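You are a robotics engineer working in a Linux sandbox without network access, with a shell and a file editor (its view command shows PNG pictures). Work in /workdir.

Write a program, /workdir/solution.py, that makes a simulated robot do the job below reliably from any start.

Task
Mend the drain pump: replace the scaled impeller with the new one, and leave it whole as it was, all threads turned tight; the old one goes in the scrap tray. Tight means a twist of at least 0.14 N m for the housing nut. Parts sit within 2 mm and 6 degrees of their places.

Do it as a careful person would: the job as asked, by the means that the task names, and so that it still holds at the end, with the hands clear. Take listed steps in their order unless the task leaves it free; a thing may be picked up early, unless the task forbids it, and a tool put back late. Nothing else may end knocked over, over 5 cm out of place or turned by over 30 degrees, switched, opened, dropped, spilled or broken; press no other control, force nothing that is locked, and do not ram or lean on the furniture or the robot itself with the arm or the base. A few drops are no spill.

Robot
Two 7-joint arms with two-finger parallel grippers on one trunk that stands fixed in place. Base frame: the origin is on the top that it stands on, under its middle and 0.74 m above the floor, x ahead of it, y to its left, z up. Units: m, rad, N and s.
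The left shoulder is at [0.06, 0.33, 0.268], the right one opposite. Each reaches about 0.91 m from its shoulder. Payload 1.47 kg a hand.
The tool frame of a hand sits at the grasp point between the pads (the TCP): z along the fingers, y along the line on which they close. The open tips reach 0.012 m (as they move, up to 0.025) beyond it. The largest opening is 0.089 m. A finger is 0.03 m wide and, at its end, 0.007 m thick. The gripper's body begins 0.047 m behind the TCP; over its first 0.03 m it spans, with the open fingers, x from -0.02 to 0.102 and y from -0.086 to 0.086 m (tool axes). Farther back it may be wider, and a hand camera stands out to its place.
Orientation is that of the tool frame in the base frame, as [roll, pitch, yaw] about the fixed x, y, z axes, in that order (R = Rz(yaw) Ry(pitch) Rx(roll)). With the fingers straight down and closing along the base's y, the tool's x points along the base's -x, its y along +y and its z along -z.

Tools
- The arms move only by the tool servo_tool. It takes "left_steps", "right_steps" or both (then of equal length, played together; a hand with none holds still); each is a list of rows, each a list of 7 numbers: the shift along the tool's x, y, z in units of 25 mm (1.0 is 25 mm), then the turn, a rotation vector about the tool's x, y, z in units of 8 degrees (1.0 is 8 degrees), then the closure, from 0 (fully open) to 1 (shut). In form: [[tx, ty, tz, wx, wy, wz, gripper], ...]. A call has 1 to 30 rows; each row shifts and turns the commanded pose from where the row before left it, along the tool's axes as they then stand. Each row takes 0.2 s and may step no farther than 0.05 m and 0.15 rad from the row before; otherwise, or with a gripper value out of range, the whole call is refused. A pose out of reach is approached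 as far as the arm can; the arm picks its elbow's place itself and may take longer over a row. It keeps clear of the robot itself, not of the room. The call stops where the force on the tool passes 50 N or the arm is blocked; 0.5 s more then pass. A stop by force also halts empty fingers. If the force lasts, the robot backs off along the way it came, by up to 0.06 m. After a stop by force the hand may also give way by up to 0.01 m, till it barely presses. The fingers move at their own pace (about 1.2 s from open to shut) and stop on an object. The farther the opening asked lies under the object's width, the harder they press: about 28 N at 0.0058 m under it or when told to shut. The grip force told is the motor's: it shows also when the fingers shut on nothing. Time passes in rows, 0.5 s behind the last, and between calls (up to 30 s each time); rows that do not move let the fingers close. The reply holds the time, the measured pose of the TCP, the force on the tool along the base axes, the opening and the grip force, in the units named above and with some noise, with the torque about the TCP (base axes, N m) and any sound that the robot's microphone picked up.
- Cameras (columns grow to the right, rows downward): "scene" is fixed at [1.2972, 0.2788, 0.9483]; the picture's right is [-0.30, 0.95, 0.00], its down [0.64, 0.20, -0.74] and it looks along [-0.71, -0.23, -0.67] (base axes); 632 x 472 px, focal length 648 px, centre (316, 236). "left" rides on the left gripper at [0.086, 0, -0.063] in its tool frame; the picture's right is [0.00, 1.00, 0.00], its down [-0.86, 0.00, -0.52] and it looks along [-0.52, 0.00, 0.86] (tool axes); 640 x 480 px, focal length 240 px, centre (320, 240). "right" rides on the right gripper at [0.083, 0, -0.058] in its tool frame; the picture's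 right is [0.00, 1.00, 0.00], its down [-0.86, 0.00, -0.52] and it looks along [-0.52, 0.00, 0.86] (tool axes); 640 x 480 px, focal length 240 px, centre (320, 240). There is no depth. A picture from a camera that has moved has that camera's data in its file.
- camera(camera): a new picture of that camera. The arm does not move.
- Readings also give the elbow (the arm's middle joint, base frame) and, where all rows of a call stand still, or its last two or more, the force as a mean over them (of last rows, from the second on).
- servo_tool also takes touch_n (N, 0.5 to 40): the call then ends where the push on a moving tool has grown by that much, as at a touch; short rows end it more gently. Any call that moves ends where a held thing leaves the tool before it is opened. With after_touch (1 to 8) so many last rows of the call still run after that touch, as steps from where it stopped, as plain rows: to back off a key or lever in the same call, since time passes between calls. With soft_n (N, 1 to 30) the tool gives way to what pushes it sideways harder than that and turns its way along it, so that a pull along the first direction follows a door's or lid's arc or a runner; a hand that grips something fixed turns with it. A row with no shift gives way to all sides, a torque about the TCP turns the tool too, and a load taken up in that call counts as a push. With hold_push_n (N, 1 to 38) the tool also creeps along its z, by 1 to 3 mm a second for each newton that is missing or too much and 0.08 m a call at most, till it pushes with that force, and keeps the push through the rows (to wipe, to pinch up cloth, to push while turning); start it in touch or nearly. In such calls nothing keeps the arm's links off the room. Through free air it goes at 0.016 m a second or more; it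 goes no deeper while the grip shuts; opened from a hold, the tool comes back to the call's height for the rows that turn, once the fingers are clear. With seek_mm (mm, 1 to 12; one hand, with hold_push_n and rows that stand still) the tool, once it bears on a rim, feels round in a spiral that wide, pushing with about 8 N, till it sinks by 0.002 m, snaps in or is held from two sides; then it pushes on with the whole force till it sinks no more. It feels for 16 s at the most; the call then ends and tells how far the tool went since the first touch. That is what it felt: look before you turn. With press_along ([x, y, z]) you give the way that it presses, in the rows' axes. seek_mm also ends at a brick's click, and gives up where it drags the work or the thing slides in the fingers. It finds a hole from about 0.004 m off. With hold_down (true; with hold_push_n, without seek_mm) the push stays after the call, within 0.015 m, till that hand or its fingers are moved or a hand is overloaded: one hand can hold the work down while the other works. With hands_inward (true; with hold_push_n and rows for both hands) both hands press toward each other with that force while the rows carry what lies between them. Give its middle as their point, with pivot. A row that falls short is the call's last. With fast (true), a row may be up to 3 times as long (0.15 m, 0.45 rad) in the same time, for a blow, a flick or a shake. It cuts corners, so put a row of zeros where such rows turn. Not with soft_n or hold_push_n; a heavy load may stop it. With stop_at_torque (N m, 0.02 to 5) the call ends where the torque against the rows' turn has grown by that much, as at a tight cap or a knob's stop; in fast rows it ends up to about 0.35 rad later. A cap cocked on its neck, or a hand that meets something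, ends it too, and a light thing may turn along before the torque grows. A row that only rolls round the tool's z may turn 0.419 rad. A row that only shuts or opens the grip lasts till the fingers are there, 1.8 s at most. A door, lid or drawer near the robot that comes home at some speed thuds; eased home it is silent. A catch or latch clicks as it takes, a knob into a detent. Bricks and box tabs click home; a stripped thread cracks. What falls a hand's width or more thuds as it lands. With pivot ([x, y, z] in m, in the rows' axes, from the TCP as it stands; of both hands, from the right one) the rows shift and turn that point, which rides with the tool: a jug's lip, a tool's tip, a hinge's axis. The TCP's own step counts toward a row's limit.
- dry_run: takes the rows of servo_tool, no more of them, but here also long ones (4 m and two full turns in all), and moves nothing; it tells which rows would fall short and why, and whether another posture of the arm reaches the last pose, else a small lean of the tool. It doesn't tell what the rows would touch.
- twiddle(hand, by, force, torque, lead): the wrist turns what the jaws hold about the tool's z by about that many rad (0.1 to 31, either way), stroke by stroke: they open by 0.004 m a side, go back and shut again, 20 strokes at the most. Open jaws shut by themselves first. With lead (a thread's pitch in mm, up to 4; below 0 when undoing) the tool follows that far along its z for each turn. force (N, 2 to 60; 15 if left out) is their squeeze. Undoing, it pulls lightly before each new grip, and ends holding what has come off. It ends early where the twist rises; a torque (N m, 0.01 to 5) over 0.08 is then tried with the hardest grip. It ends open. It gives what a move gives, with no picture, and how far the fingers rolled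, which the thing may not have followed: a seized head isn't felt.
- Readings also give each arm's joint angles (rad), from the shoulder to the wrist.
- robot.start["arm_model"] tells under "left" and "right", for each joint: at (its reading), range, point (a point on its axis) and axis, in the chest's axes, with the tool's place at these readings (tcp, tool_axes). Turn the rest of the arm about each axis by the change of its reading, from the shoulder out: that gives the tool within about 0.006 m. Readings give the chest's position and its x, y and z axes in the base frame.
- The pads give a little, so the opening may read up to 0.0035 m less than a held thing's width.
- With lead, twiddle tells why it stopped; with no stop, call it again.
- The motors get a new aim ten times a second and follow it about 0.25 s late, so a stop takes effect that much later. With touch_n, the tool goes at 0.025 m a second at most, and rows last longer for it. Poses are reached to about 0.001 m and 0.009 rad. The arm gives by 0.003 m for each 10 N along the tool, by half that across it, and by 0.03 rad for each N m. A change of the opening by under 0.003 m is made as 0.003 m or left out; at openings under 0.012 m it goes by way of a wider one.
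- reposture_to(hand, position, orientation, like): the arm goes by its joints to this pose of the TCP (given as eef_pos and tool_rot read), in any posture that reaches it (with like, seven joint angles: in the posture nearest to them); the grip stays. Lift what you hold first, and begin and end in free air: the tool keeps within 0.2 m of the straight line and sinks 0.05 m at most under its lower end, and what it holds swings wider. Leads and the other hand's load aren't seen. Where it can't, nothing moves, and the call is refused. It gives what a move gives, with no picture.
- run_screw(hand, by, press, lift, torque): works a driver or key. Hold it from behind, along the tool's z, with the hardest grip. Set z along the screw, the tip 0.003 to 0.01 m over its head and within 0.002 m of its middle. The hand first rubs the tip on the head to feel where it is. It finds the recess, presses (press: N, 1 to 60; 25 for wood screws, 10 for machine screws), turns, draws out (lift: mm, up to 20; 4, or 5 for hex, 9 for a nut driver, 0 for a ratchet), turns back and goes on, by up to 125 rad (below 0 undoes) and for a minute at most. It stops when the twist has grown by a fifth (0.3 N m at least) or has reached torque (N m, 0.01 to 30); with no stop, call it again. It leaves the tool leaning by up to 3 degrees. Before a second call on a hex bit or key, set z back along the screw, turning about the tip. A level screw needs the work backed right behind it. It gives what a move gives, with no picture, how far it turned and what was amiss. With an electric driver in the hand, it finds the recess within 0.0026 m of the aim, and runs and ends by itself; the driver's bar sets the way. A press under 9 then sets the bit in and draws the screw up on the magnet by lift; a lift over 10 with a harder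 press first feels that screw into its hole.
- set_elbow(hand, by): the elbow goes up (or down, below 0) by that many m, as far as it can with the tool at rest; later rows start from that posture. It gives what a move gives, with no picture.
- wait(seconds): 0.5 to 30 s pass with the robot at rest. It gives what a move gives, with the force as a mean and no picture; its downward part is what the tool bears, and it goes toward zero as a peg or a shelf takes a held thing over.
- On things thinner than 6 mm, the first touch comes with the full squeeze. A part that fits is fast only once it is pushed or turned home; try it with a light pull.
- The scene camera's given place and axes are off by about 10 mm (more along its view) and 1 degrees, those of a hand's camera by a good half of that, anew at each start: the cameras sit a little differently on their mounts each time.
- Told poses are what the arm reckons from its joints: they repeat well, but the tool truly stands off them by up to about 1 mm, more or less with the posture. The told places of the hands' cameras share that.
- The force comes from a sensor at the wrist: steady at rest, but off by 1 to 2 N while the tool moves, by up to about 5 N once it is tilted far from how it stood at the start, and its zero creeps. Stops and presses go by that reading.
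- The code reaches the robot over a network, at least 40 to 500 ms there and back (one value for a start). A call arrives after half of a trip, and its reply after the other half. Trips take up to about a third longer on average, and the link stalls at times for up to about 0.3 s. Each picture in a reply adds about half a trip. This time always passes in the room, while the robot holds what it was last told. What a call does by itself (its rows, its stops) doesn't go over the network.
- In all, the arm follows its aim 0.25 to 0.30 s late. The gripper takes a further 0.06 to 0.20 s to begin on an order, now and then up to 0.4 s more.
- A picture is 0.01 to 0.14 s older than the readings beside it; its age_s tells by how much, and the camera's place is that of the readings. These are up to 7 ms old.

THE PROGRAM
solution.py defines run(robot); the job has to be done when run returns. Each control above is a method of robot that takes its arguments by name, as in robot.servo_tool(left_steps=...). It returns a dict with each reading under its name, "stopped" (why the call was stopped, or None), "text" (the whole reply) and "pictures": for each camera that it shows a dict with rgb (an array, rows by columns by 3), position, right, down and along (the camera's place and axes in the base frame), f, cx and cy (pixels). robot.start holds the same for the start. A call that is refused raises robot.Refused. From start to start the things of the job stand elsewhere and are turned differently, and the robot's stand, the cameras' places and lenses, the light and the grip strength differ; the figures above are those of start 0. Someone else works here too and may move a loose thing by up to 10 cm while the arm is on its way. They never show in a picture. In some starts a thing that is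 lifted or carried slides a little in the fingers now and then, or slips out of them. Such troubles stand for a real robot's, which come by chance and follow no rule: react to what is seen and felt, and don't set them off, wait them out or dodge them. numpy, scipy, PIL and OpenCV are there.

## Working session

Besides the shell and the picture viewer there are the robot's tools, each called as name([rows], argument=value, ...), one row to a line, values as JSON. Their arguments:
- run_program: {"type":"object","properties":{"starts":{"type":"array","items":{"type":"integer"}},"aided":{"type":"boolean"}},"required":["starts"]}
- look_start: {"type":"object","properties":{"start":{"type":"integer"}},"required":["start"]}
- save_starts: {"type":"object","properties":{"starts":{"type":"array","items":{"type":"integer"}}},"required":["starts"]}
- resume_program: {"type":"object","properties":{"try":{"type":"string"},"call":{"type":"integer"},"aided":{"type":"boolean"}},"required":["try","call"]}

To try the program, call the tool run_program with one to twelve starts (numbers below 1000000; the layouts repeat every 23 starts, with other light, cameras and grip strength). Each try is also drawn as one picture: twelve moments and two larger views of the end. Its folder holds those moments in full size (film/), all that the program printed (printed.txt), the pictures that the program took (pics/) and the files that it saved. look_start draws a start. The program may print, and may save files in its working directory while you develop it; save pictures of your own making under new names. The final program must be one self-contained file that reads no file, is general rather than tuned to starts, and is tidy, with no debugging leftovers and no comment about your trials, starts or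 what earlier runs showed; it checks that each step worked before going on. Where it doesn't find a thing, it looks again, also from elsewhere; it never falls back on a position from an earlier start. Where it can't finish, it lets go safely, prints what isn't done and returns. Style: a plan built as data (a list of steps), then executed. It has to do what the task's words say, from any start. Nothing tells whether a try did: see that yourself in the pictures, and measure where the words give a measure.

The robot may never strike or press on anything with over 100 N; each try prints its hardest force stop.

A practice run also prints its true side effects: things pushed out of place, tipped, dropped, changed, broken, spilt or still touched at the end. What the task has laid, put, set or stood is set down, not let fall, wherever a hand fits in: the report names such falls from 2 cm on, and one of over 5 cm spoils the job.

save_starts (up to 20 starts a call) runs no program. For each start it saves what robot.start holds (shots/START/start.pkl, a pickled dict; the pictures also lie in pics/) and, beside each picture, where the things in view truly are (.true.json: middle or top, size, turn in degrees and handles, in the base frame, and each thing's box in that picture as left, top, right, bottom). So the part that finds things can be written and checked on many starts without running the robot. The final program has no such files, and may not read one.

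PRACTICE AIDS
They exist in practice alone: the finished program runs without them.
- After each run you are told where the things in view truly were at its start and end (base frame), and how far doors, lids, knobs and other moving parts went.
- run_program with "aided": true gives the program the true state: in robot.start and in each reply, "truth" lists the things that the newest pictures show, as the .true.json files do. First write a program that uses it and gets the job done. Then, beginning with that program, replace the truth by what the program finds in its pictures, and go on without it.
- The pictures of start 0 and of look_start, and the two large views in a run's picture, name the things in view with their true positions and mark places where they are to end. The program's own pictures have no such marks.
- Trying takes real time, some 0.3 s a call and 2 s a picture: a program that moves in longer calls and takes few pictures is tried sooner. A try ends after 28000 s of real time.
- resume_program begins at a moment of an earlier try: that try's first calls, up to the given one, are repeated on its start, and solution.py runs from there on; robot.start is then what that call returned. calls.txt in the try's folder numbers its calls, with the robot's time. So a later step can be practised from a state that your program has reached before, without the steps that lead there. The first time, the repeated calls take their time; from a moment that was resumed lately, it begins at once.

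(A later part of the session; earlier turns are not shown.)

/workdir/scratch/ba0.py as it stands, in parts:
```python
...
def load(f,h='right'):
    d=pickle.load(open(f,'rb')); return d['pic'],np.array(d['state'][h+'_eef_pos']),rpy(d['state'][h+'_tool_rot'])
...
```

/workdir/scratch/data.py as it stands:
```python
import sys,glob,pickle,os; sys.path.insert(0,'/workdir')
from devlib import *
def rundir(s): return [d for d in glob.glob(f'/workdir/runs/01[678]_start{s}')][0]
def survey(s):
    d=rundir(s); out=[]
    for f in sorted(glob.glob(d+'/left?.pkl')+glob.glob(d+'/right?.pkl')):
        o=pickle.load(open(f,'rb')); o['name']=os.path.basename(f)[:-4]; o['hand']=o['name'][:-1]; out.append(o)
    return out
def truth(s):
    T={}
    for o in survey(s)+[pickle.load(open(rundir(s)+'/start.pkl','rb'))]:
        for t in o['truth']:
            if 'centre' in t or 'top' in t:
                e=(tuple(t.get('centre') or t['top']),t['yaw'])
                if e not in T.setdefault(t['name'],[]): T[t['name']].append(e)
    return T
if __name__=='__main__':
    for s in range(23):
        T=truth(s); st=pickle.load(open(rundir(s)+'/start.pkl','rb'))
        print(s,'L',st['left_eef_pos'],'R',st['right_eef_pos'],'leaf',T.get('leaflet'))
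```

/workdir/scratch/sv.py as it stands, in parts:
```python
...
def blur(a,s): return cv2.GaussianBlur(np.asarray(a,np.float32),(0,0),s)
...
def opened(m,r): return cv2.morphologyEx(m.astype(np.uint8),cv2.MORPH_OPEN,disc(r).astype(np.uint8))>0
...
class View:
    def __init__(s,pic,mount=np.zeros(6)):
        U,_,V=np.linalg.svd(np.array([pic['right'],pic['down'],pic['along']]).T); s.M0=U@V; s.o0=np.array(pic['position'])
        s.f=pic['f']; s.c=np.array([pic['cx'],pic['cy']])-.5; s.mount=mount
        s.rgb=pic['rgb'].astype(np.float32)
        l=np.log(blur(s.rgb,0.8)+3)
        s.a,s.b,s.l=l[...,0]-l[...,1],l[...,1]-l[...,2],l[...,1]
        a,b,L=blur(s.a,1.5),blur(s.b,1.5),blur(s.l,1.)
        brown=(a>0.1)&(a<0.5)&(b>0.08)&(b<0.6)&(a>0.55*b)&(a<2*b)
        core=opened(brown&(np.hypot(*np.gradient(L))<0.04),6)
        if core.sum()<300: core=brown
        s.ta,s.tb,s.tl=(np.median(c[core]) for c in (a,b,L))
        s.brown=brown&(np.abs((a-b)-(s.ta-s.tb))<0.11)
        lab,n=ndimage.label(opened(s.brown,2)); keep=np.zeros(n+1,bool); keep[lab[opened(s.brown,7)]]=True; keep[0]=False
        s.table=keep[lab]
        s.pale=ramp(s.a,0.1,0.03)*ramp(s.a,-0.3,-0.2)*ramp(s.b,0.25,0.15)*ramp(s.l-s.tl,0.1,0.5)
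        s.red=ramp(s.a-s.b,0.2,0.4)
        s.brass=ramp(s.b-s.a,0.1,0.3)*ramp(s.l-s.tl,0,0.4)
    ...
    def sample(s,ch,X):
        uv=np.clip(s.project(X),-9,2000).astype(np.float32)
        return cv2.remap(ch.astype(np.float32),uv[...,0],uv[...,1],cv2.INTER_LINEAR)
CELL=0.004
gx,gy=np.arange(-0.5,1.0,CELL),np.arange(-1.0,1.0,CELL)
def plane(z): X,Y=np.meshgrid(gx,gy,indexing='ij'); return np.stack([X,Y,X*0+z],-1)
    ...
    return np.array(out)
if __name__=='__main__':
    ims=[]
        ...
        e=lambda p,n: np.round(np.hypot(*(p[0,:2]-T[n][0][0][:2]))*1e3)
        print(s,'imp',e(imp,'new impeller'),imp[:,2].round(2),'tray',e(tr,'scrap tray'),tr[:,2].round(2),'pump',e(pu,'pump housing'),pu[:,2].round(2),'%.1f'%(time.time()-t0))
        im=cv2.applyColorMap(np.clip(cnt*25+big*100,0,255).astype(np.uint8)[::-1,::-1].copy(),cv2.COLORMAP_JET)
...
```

View /workdir/scratch/m1.png

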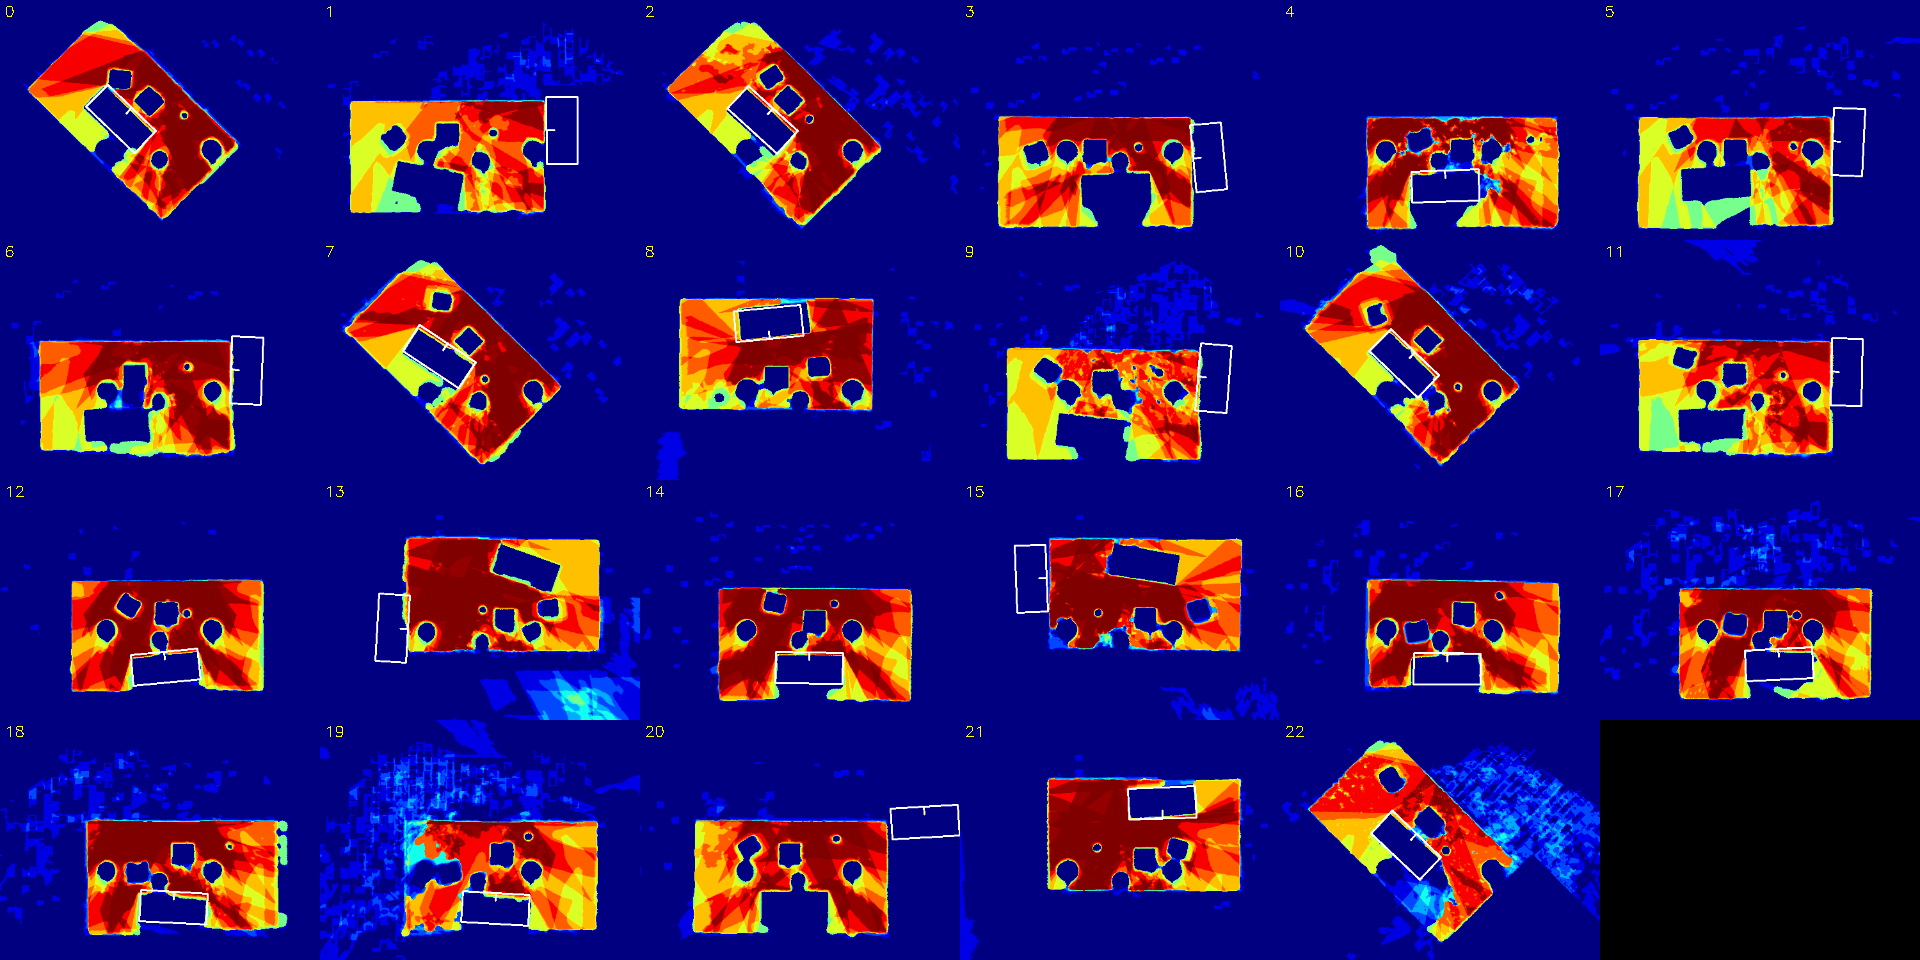

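```bash
cd /workdir/scratch && python - <<'E'
s=open('sv.py').read()
old=s[s.index("        brown=(a>0.1)"):s.index("        s.pale=")]
new='''        warm=(a>0.1)&(a<0.55)&(b>0.06)&(b<0.65)&(a>0.5*b)&(a<2*b)
        G=np.mgrid[0:0.2:0.01,-0.45:0.45:0.01,0:1].reshape(3,-1).T[None]
        at=s.sample(opened(warm,3),G)[0]>0.99
        s.ta,s.tb,s.tl=(np.median(s.sample(c,G)[0][at] if at.sum()>30 else c[warm]) for c in (a,b,L))
        yellower=(b-a)-(s.tb-s.ta)
        s.brown=warm&(yellower>-0.2)&(yellower/0.2+np.maximum(L-s.tl,-0.1)/0.9<0.9)
        lab,n=ndimage.label(opened(s.brown,2)); keep=np.zeros(n+1,bool); keep[lab[opened(s.brown,7)]]=True; keep[0]=False
        s.table=keep[lab]
'''
open('sv.py','w').write(s.replace(old,new))
E
cat > sv2.py <<'E'
from sv import *
def fit_leaflet(top,pump):
    m=blur(top,1.5); u=np.linspace(-.195,.195,20)
    pts=[(a,b,-1/60) for a in u for b in (.012,.06,.12)]+[(a,-.012,.5/20) for a in u]+[(a,b,.5/6) for a in (-.225,.225) for b in (.01,.03,.05)]
    U,W,wt=np.array(pts).T
    def score(H):
        c,s=np.cos(H[:,2:]),np.sin(H[:,2:])
        faces=(pump[1]-H[:,1])*c[:,0]-(pump[0]-H[:,0])*s[:,0]<-0.05
        return ndimage.map_coordinates(m,[(H[:,:1]+c*U-s*W-gx[0])/CELL,(H[:,1:2]+s*U+c*W-gy[0])/CELL],order=1)@wt*faces
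    i,j=np.nonzero(((m>0.1)&(m<0.9))[::3,::3])
    H=np.array([(gx[3*a],gy[3*b],t) for a,b in zip(i,j) for t in np.radians(np.arange(0,360,6))])
    H=H[np.argsort(-score(H))[:20]]
    for step in (0.008,0.004,0.002):
        H=(H[:,None]+np.mgrid[-2:3,-2:3,-2:3].reshape(3,-1).T*[step,step,step*4]).reshape(-1,3); sc=score(H); k=np.argsort(-sc)[:4]; H=H[k]
    return H[0],sc[k[0]]
if __name__=='__main__':
    ims=[]
    for s in range(23):
        V=[View(o['pic']) for o in survey(s)]; T=truth(s); t0=time.time()
        cnt=sum(v.sample(v.table,plane(0)) for v in V); fl=sum(v.sample((v.b>0.2)&(v.a>0)&~v.brown,plane(0)) for v in V)
        m=opened((cnt>0.5)&(blur(cnt,2)>blur(fl,2)),3)
        lab,n=ndimage.label(m); big=lab==np.argmax(np.bincount(lab.ravel(),weights=(lab>0).ravel()*cnt.ravel()))
        h,sc=fit_leaflet(big,T['pump housing'][0][0]); c=h[:2]+0.0965*np.array([-np.sin(h[2]),np.cos(h[2])])
        print(s,c.round(3),round((np.degrees(h[2])+180)%360-180),round(sc,2),T.get('leaflet'),'%.1f'%(time.time()-t0))
        im=cv2.applyColorMap(np.clip(cnt*25+big*100,0,255).astype(np.uint8),cv2.COLORMAP_JET)
        R=np.array([[np.cos(h[2]),-np.sin(h[2])],[np.sin(h[2]),np.cos(h[2])]]); pts=np.array([[-.21,0],[.21,0],[.21,.193],[-.21,.193],[-.21,0],[0,0],[0,.05]])@R.T+h[:2]
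        cv2.polylines(im,[np.int32(np.c_[(pts[:,1]-gy[0])/CELL,(pts[:,0]-gx[0])/CELL])],False,(255,255,255),2)
        ims.append(cv2.putText(cv2.resize(im[::-1,::-1],None,fx=.64,fy=.64),str(s),(4,16),0,.5,(0,255,255),1))
    ims.append(ims[0]*0)
    cv2.imwrite('/workdir/scratch/m1.png',np.vstack([np.hstack(ims[i:i+6]) for i in range(0,len(ims),6)]))
E
python sv2.py
```

```text
0 [0.245 0.259] 46 0.95 [((0.243, 0.262, 0.133), 45.0), ((0.254, 0.255, 0.133), 46.0)] 0.7
1 [-0.141  0.323] 79 0.9 None 0.4
2 [0.231 0.248] 47 0.96 [((0.226, 0.243, 0.133), 47.0), ((0.236, 0.238, 0.133), 47.0)] 0.6
3 [-0.186  0.023] 92 0.88 None 0.4
4 [-0.186 -0.031] 92 0.93 None 0.4
5 [-0.138  0.271] 95 0.76 None 0.4
6 [-0.158  0.268] 89 0.87 None 0.4
7 [0.247 0.265] 57 0.96 [((0.257, 0.26, 0.133), 56.0)] 0.4
8 [0.492 0.159] -84 0.93 [((0.489, 0.16, 0.133), -84.0)] 0.4
9 [-0.204  0.183] 84 0.97 None 0.4
10 [0.213 0.242] 45 0.96 [((0.213, 0.232, 0.133), 45.0), ((0.225, 0.225, 0.133), 46.0)] 0.6
11 [-0.158  0.306] 89 0.93 None 0.4
12 [-0.192 -0.04 ] 96 0.96 None 0.4
13 [ 0.456 -0.294] -111 0.84 [((0.445, -0.285, 0.133), -110.0)] 0.4
14 [-0.194 -0.067] 90 0.97 None 0.5
15 [ 0.473 -0.153] -99 0.97 [((0.465, -0.15, 0.133), -99.0)] 0.4
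16 [-0.198 -0.034] 94 0.97 None 0.4
17 [-0.174 -0.122] 89 0.91 None 0.4
18 [-0.206 -0.079] 85 0.95 None 0.5
19 [-0.217 -0.115] 81 0.91 None 0.4
20 [-0.172  0.03 ] 90 0.88 None 0.4
21 [ 0.494 -0.265] -86 0.97 [((0.491, -0.265, 0.133), -86.0)] 0.5
22 [0.2   0.219] 48 0.94 [((0.204, 0.223, 0.133), 47.0), ((0.218, 0.218, 0.133), 46.0)] 0.6
```

View /workdir/scratch/m1.png

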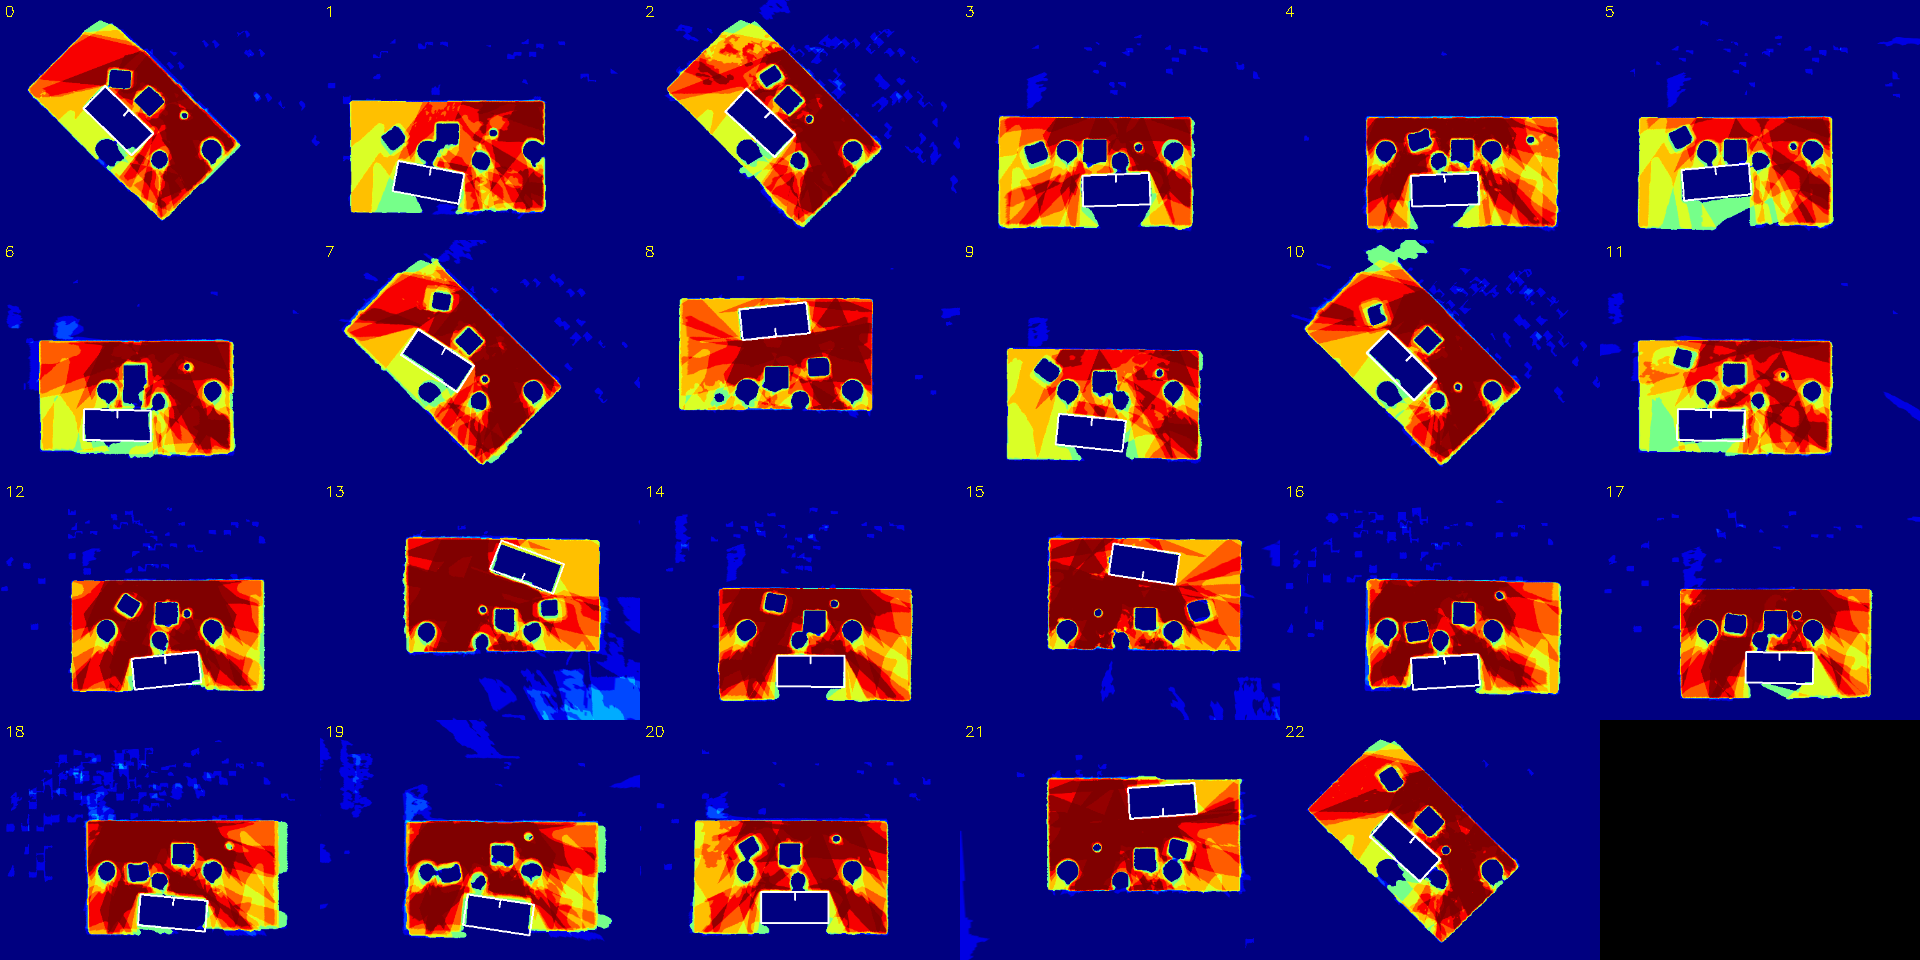

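```bash
cd /workdir && df -h . | tail -1; du -sh runs; ls runs/016_start0/pics | head -8; head -8 runs/016_start0/calls.txt | cut -c1-200; cat runs/016_start0/pics/004*.json; python - <<'E'
import pickle,numpy as np,cv2,glob
o=pickle.load(open('runs/016_start0/left0.pkl','rb'))
print({k:(v if k!='rgb' else v.shape) for k,v in o['pic'].items()})
f=sorted(glob.glob('runs/016_start0/pics/*left.png')); print(f[:3]); print([np.abs(cv2.imread(g)[:,:,::-1].astype(int)-o['pic']['rgb']).max() for g in f[:3]])
print(o['state']['text'])
E
grep -h -i -E "stopped|touch|torque" runs/01[012]_start0/printed.txt | cut -c1-260 | head -5
```

```text
/dev/vda        252G  2.3G   79G   3% /
798M	runs
000_left.json
000_left.png
000_right.json
000_right.png
000_scene.json
000_scene.png
005_left.json
005_left.png
1 1.0 s servo_tool
2 2.0 s servo_tool
3 5.5 s reposture_to
4 5.6 s camera
5 7.9 s reposture_to
6 8.0 s camera
7 9.7 s reposture_to
8 9.8 s camera
{'position': array([ 0.2061, -0.0464,  0.4687]), 'right': array([-9.324e-01, -3.615e-01, -8.000e-04]), 'down': array([-0.3104,  0.7994,  0.5145]), 'along': array([-0.1853,  0.4799, -0.8575]), 'f': 240.3, 'cx': 320.0, 'cy': 240.0, 'age_s': 0.048, 'rgb': (480, 640, 3)}
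['runs/016_start0/pics/000_left.png', 'runs/016_start0/pics/005_left.png', 'runs/016_start0/pics/007_left.png']
[np.int64(251), np.int64(0), np.int64(236)]
time_s: 5.5
left_eef_pos: [0.1749, 0.0331, 0.4052]
left_tool_rot: [-3.14, -0.003, -1.199]
left_contact_force: [0.4, -0.2, -0.2]
left_torque: [0.04, 0.05, 0.0]
left_gripper_width: 0.0888
left_finger_force: 0.1
left_joint angles: [1.161, -0.501, 0.028, 2.0, 0.01, 1.639, -0.012]
left_elbow: [0.0209, 0.4159, 0.55]
right_eef_pos: [0.4342, -0.3292, 0.3996]
right_tool_rot: [3.14, 0.002, -3.142]
right_contact_force: [0.2, -0.1, 0.1]
right_torque: [0.01, 0.03, -0.01]
right_gripper_width: 0.0888
right_finger_force: 0.1
right_joint angles: [1.332, -0.661, -0.864, 1.843, -0.494, 1.74, -2.646]
right_elbow: [0.0631, -0.4881, 0.52]
chest position: [-0.0003, -0.0, 0.268]
chest axes: [[1.0, 0.0, 0.0], [0.0, 1.0, 0.0], [0.0, 0.0, 1.0]]
['chest position: [-0.0003, -0.0, 0.268]', 'chest axes: [[1.0, 0.0, 0.0], [0.0, 1.0, 0.0], [0.0, 0.0, 1.0]]', 'stops so far: 2, the hardest at 56 N', 'stopped in row 4 (right hand): the force on the tool passed its limit at 50 N (the readings are from after th
in 13 t 673.3 p [333.4  99.7 110. ] e [-1.9  2.7  0.3] [   4.    2. 1343.] F [0.8, -0.9, 0.5] T [0.03, 0.03, -0.24] w 0.0211 28.0 and): the torque grew by the amount asked; the com 
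stopped in row 6 (right hand): the torque grew by the amount asked; the commanded pose is now the measured one -0.8565926535897932cat: 'runs/016_start0/pics/004*.json': No such file or directory
```

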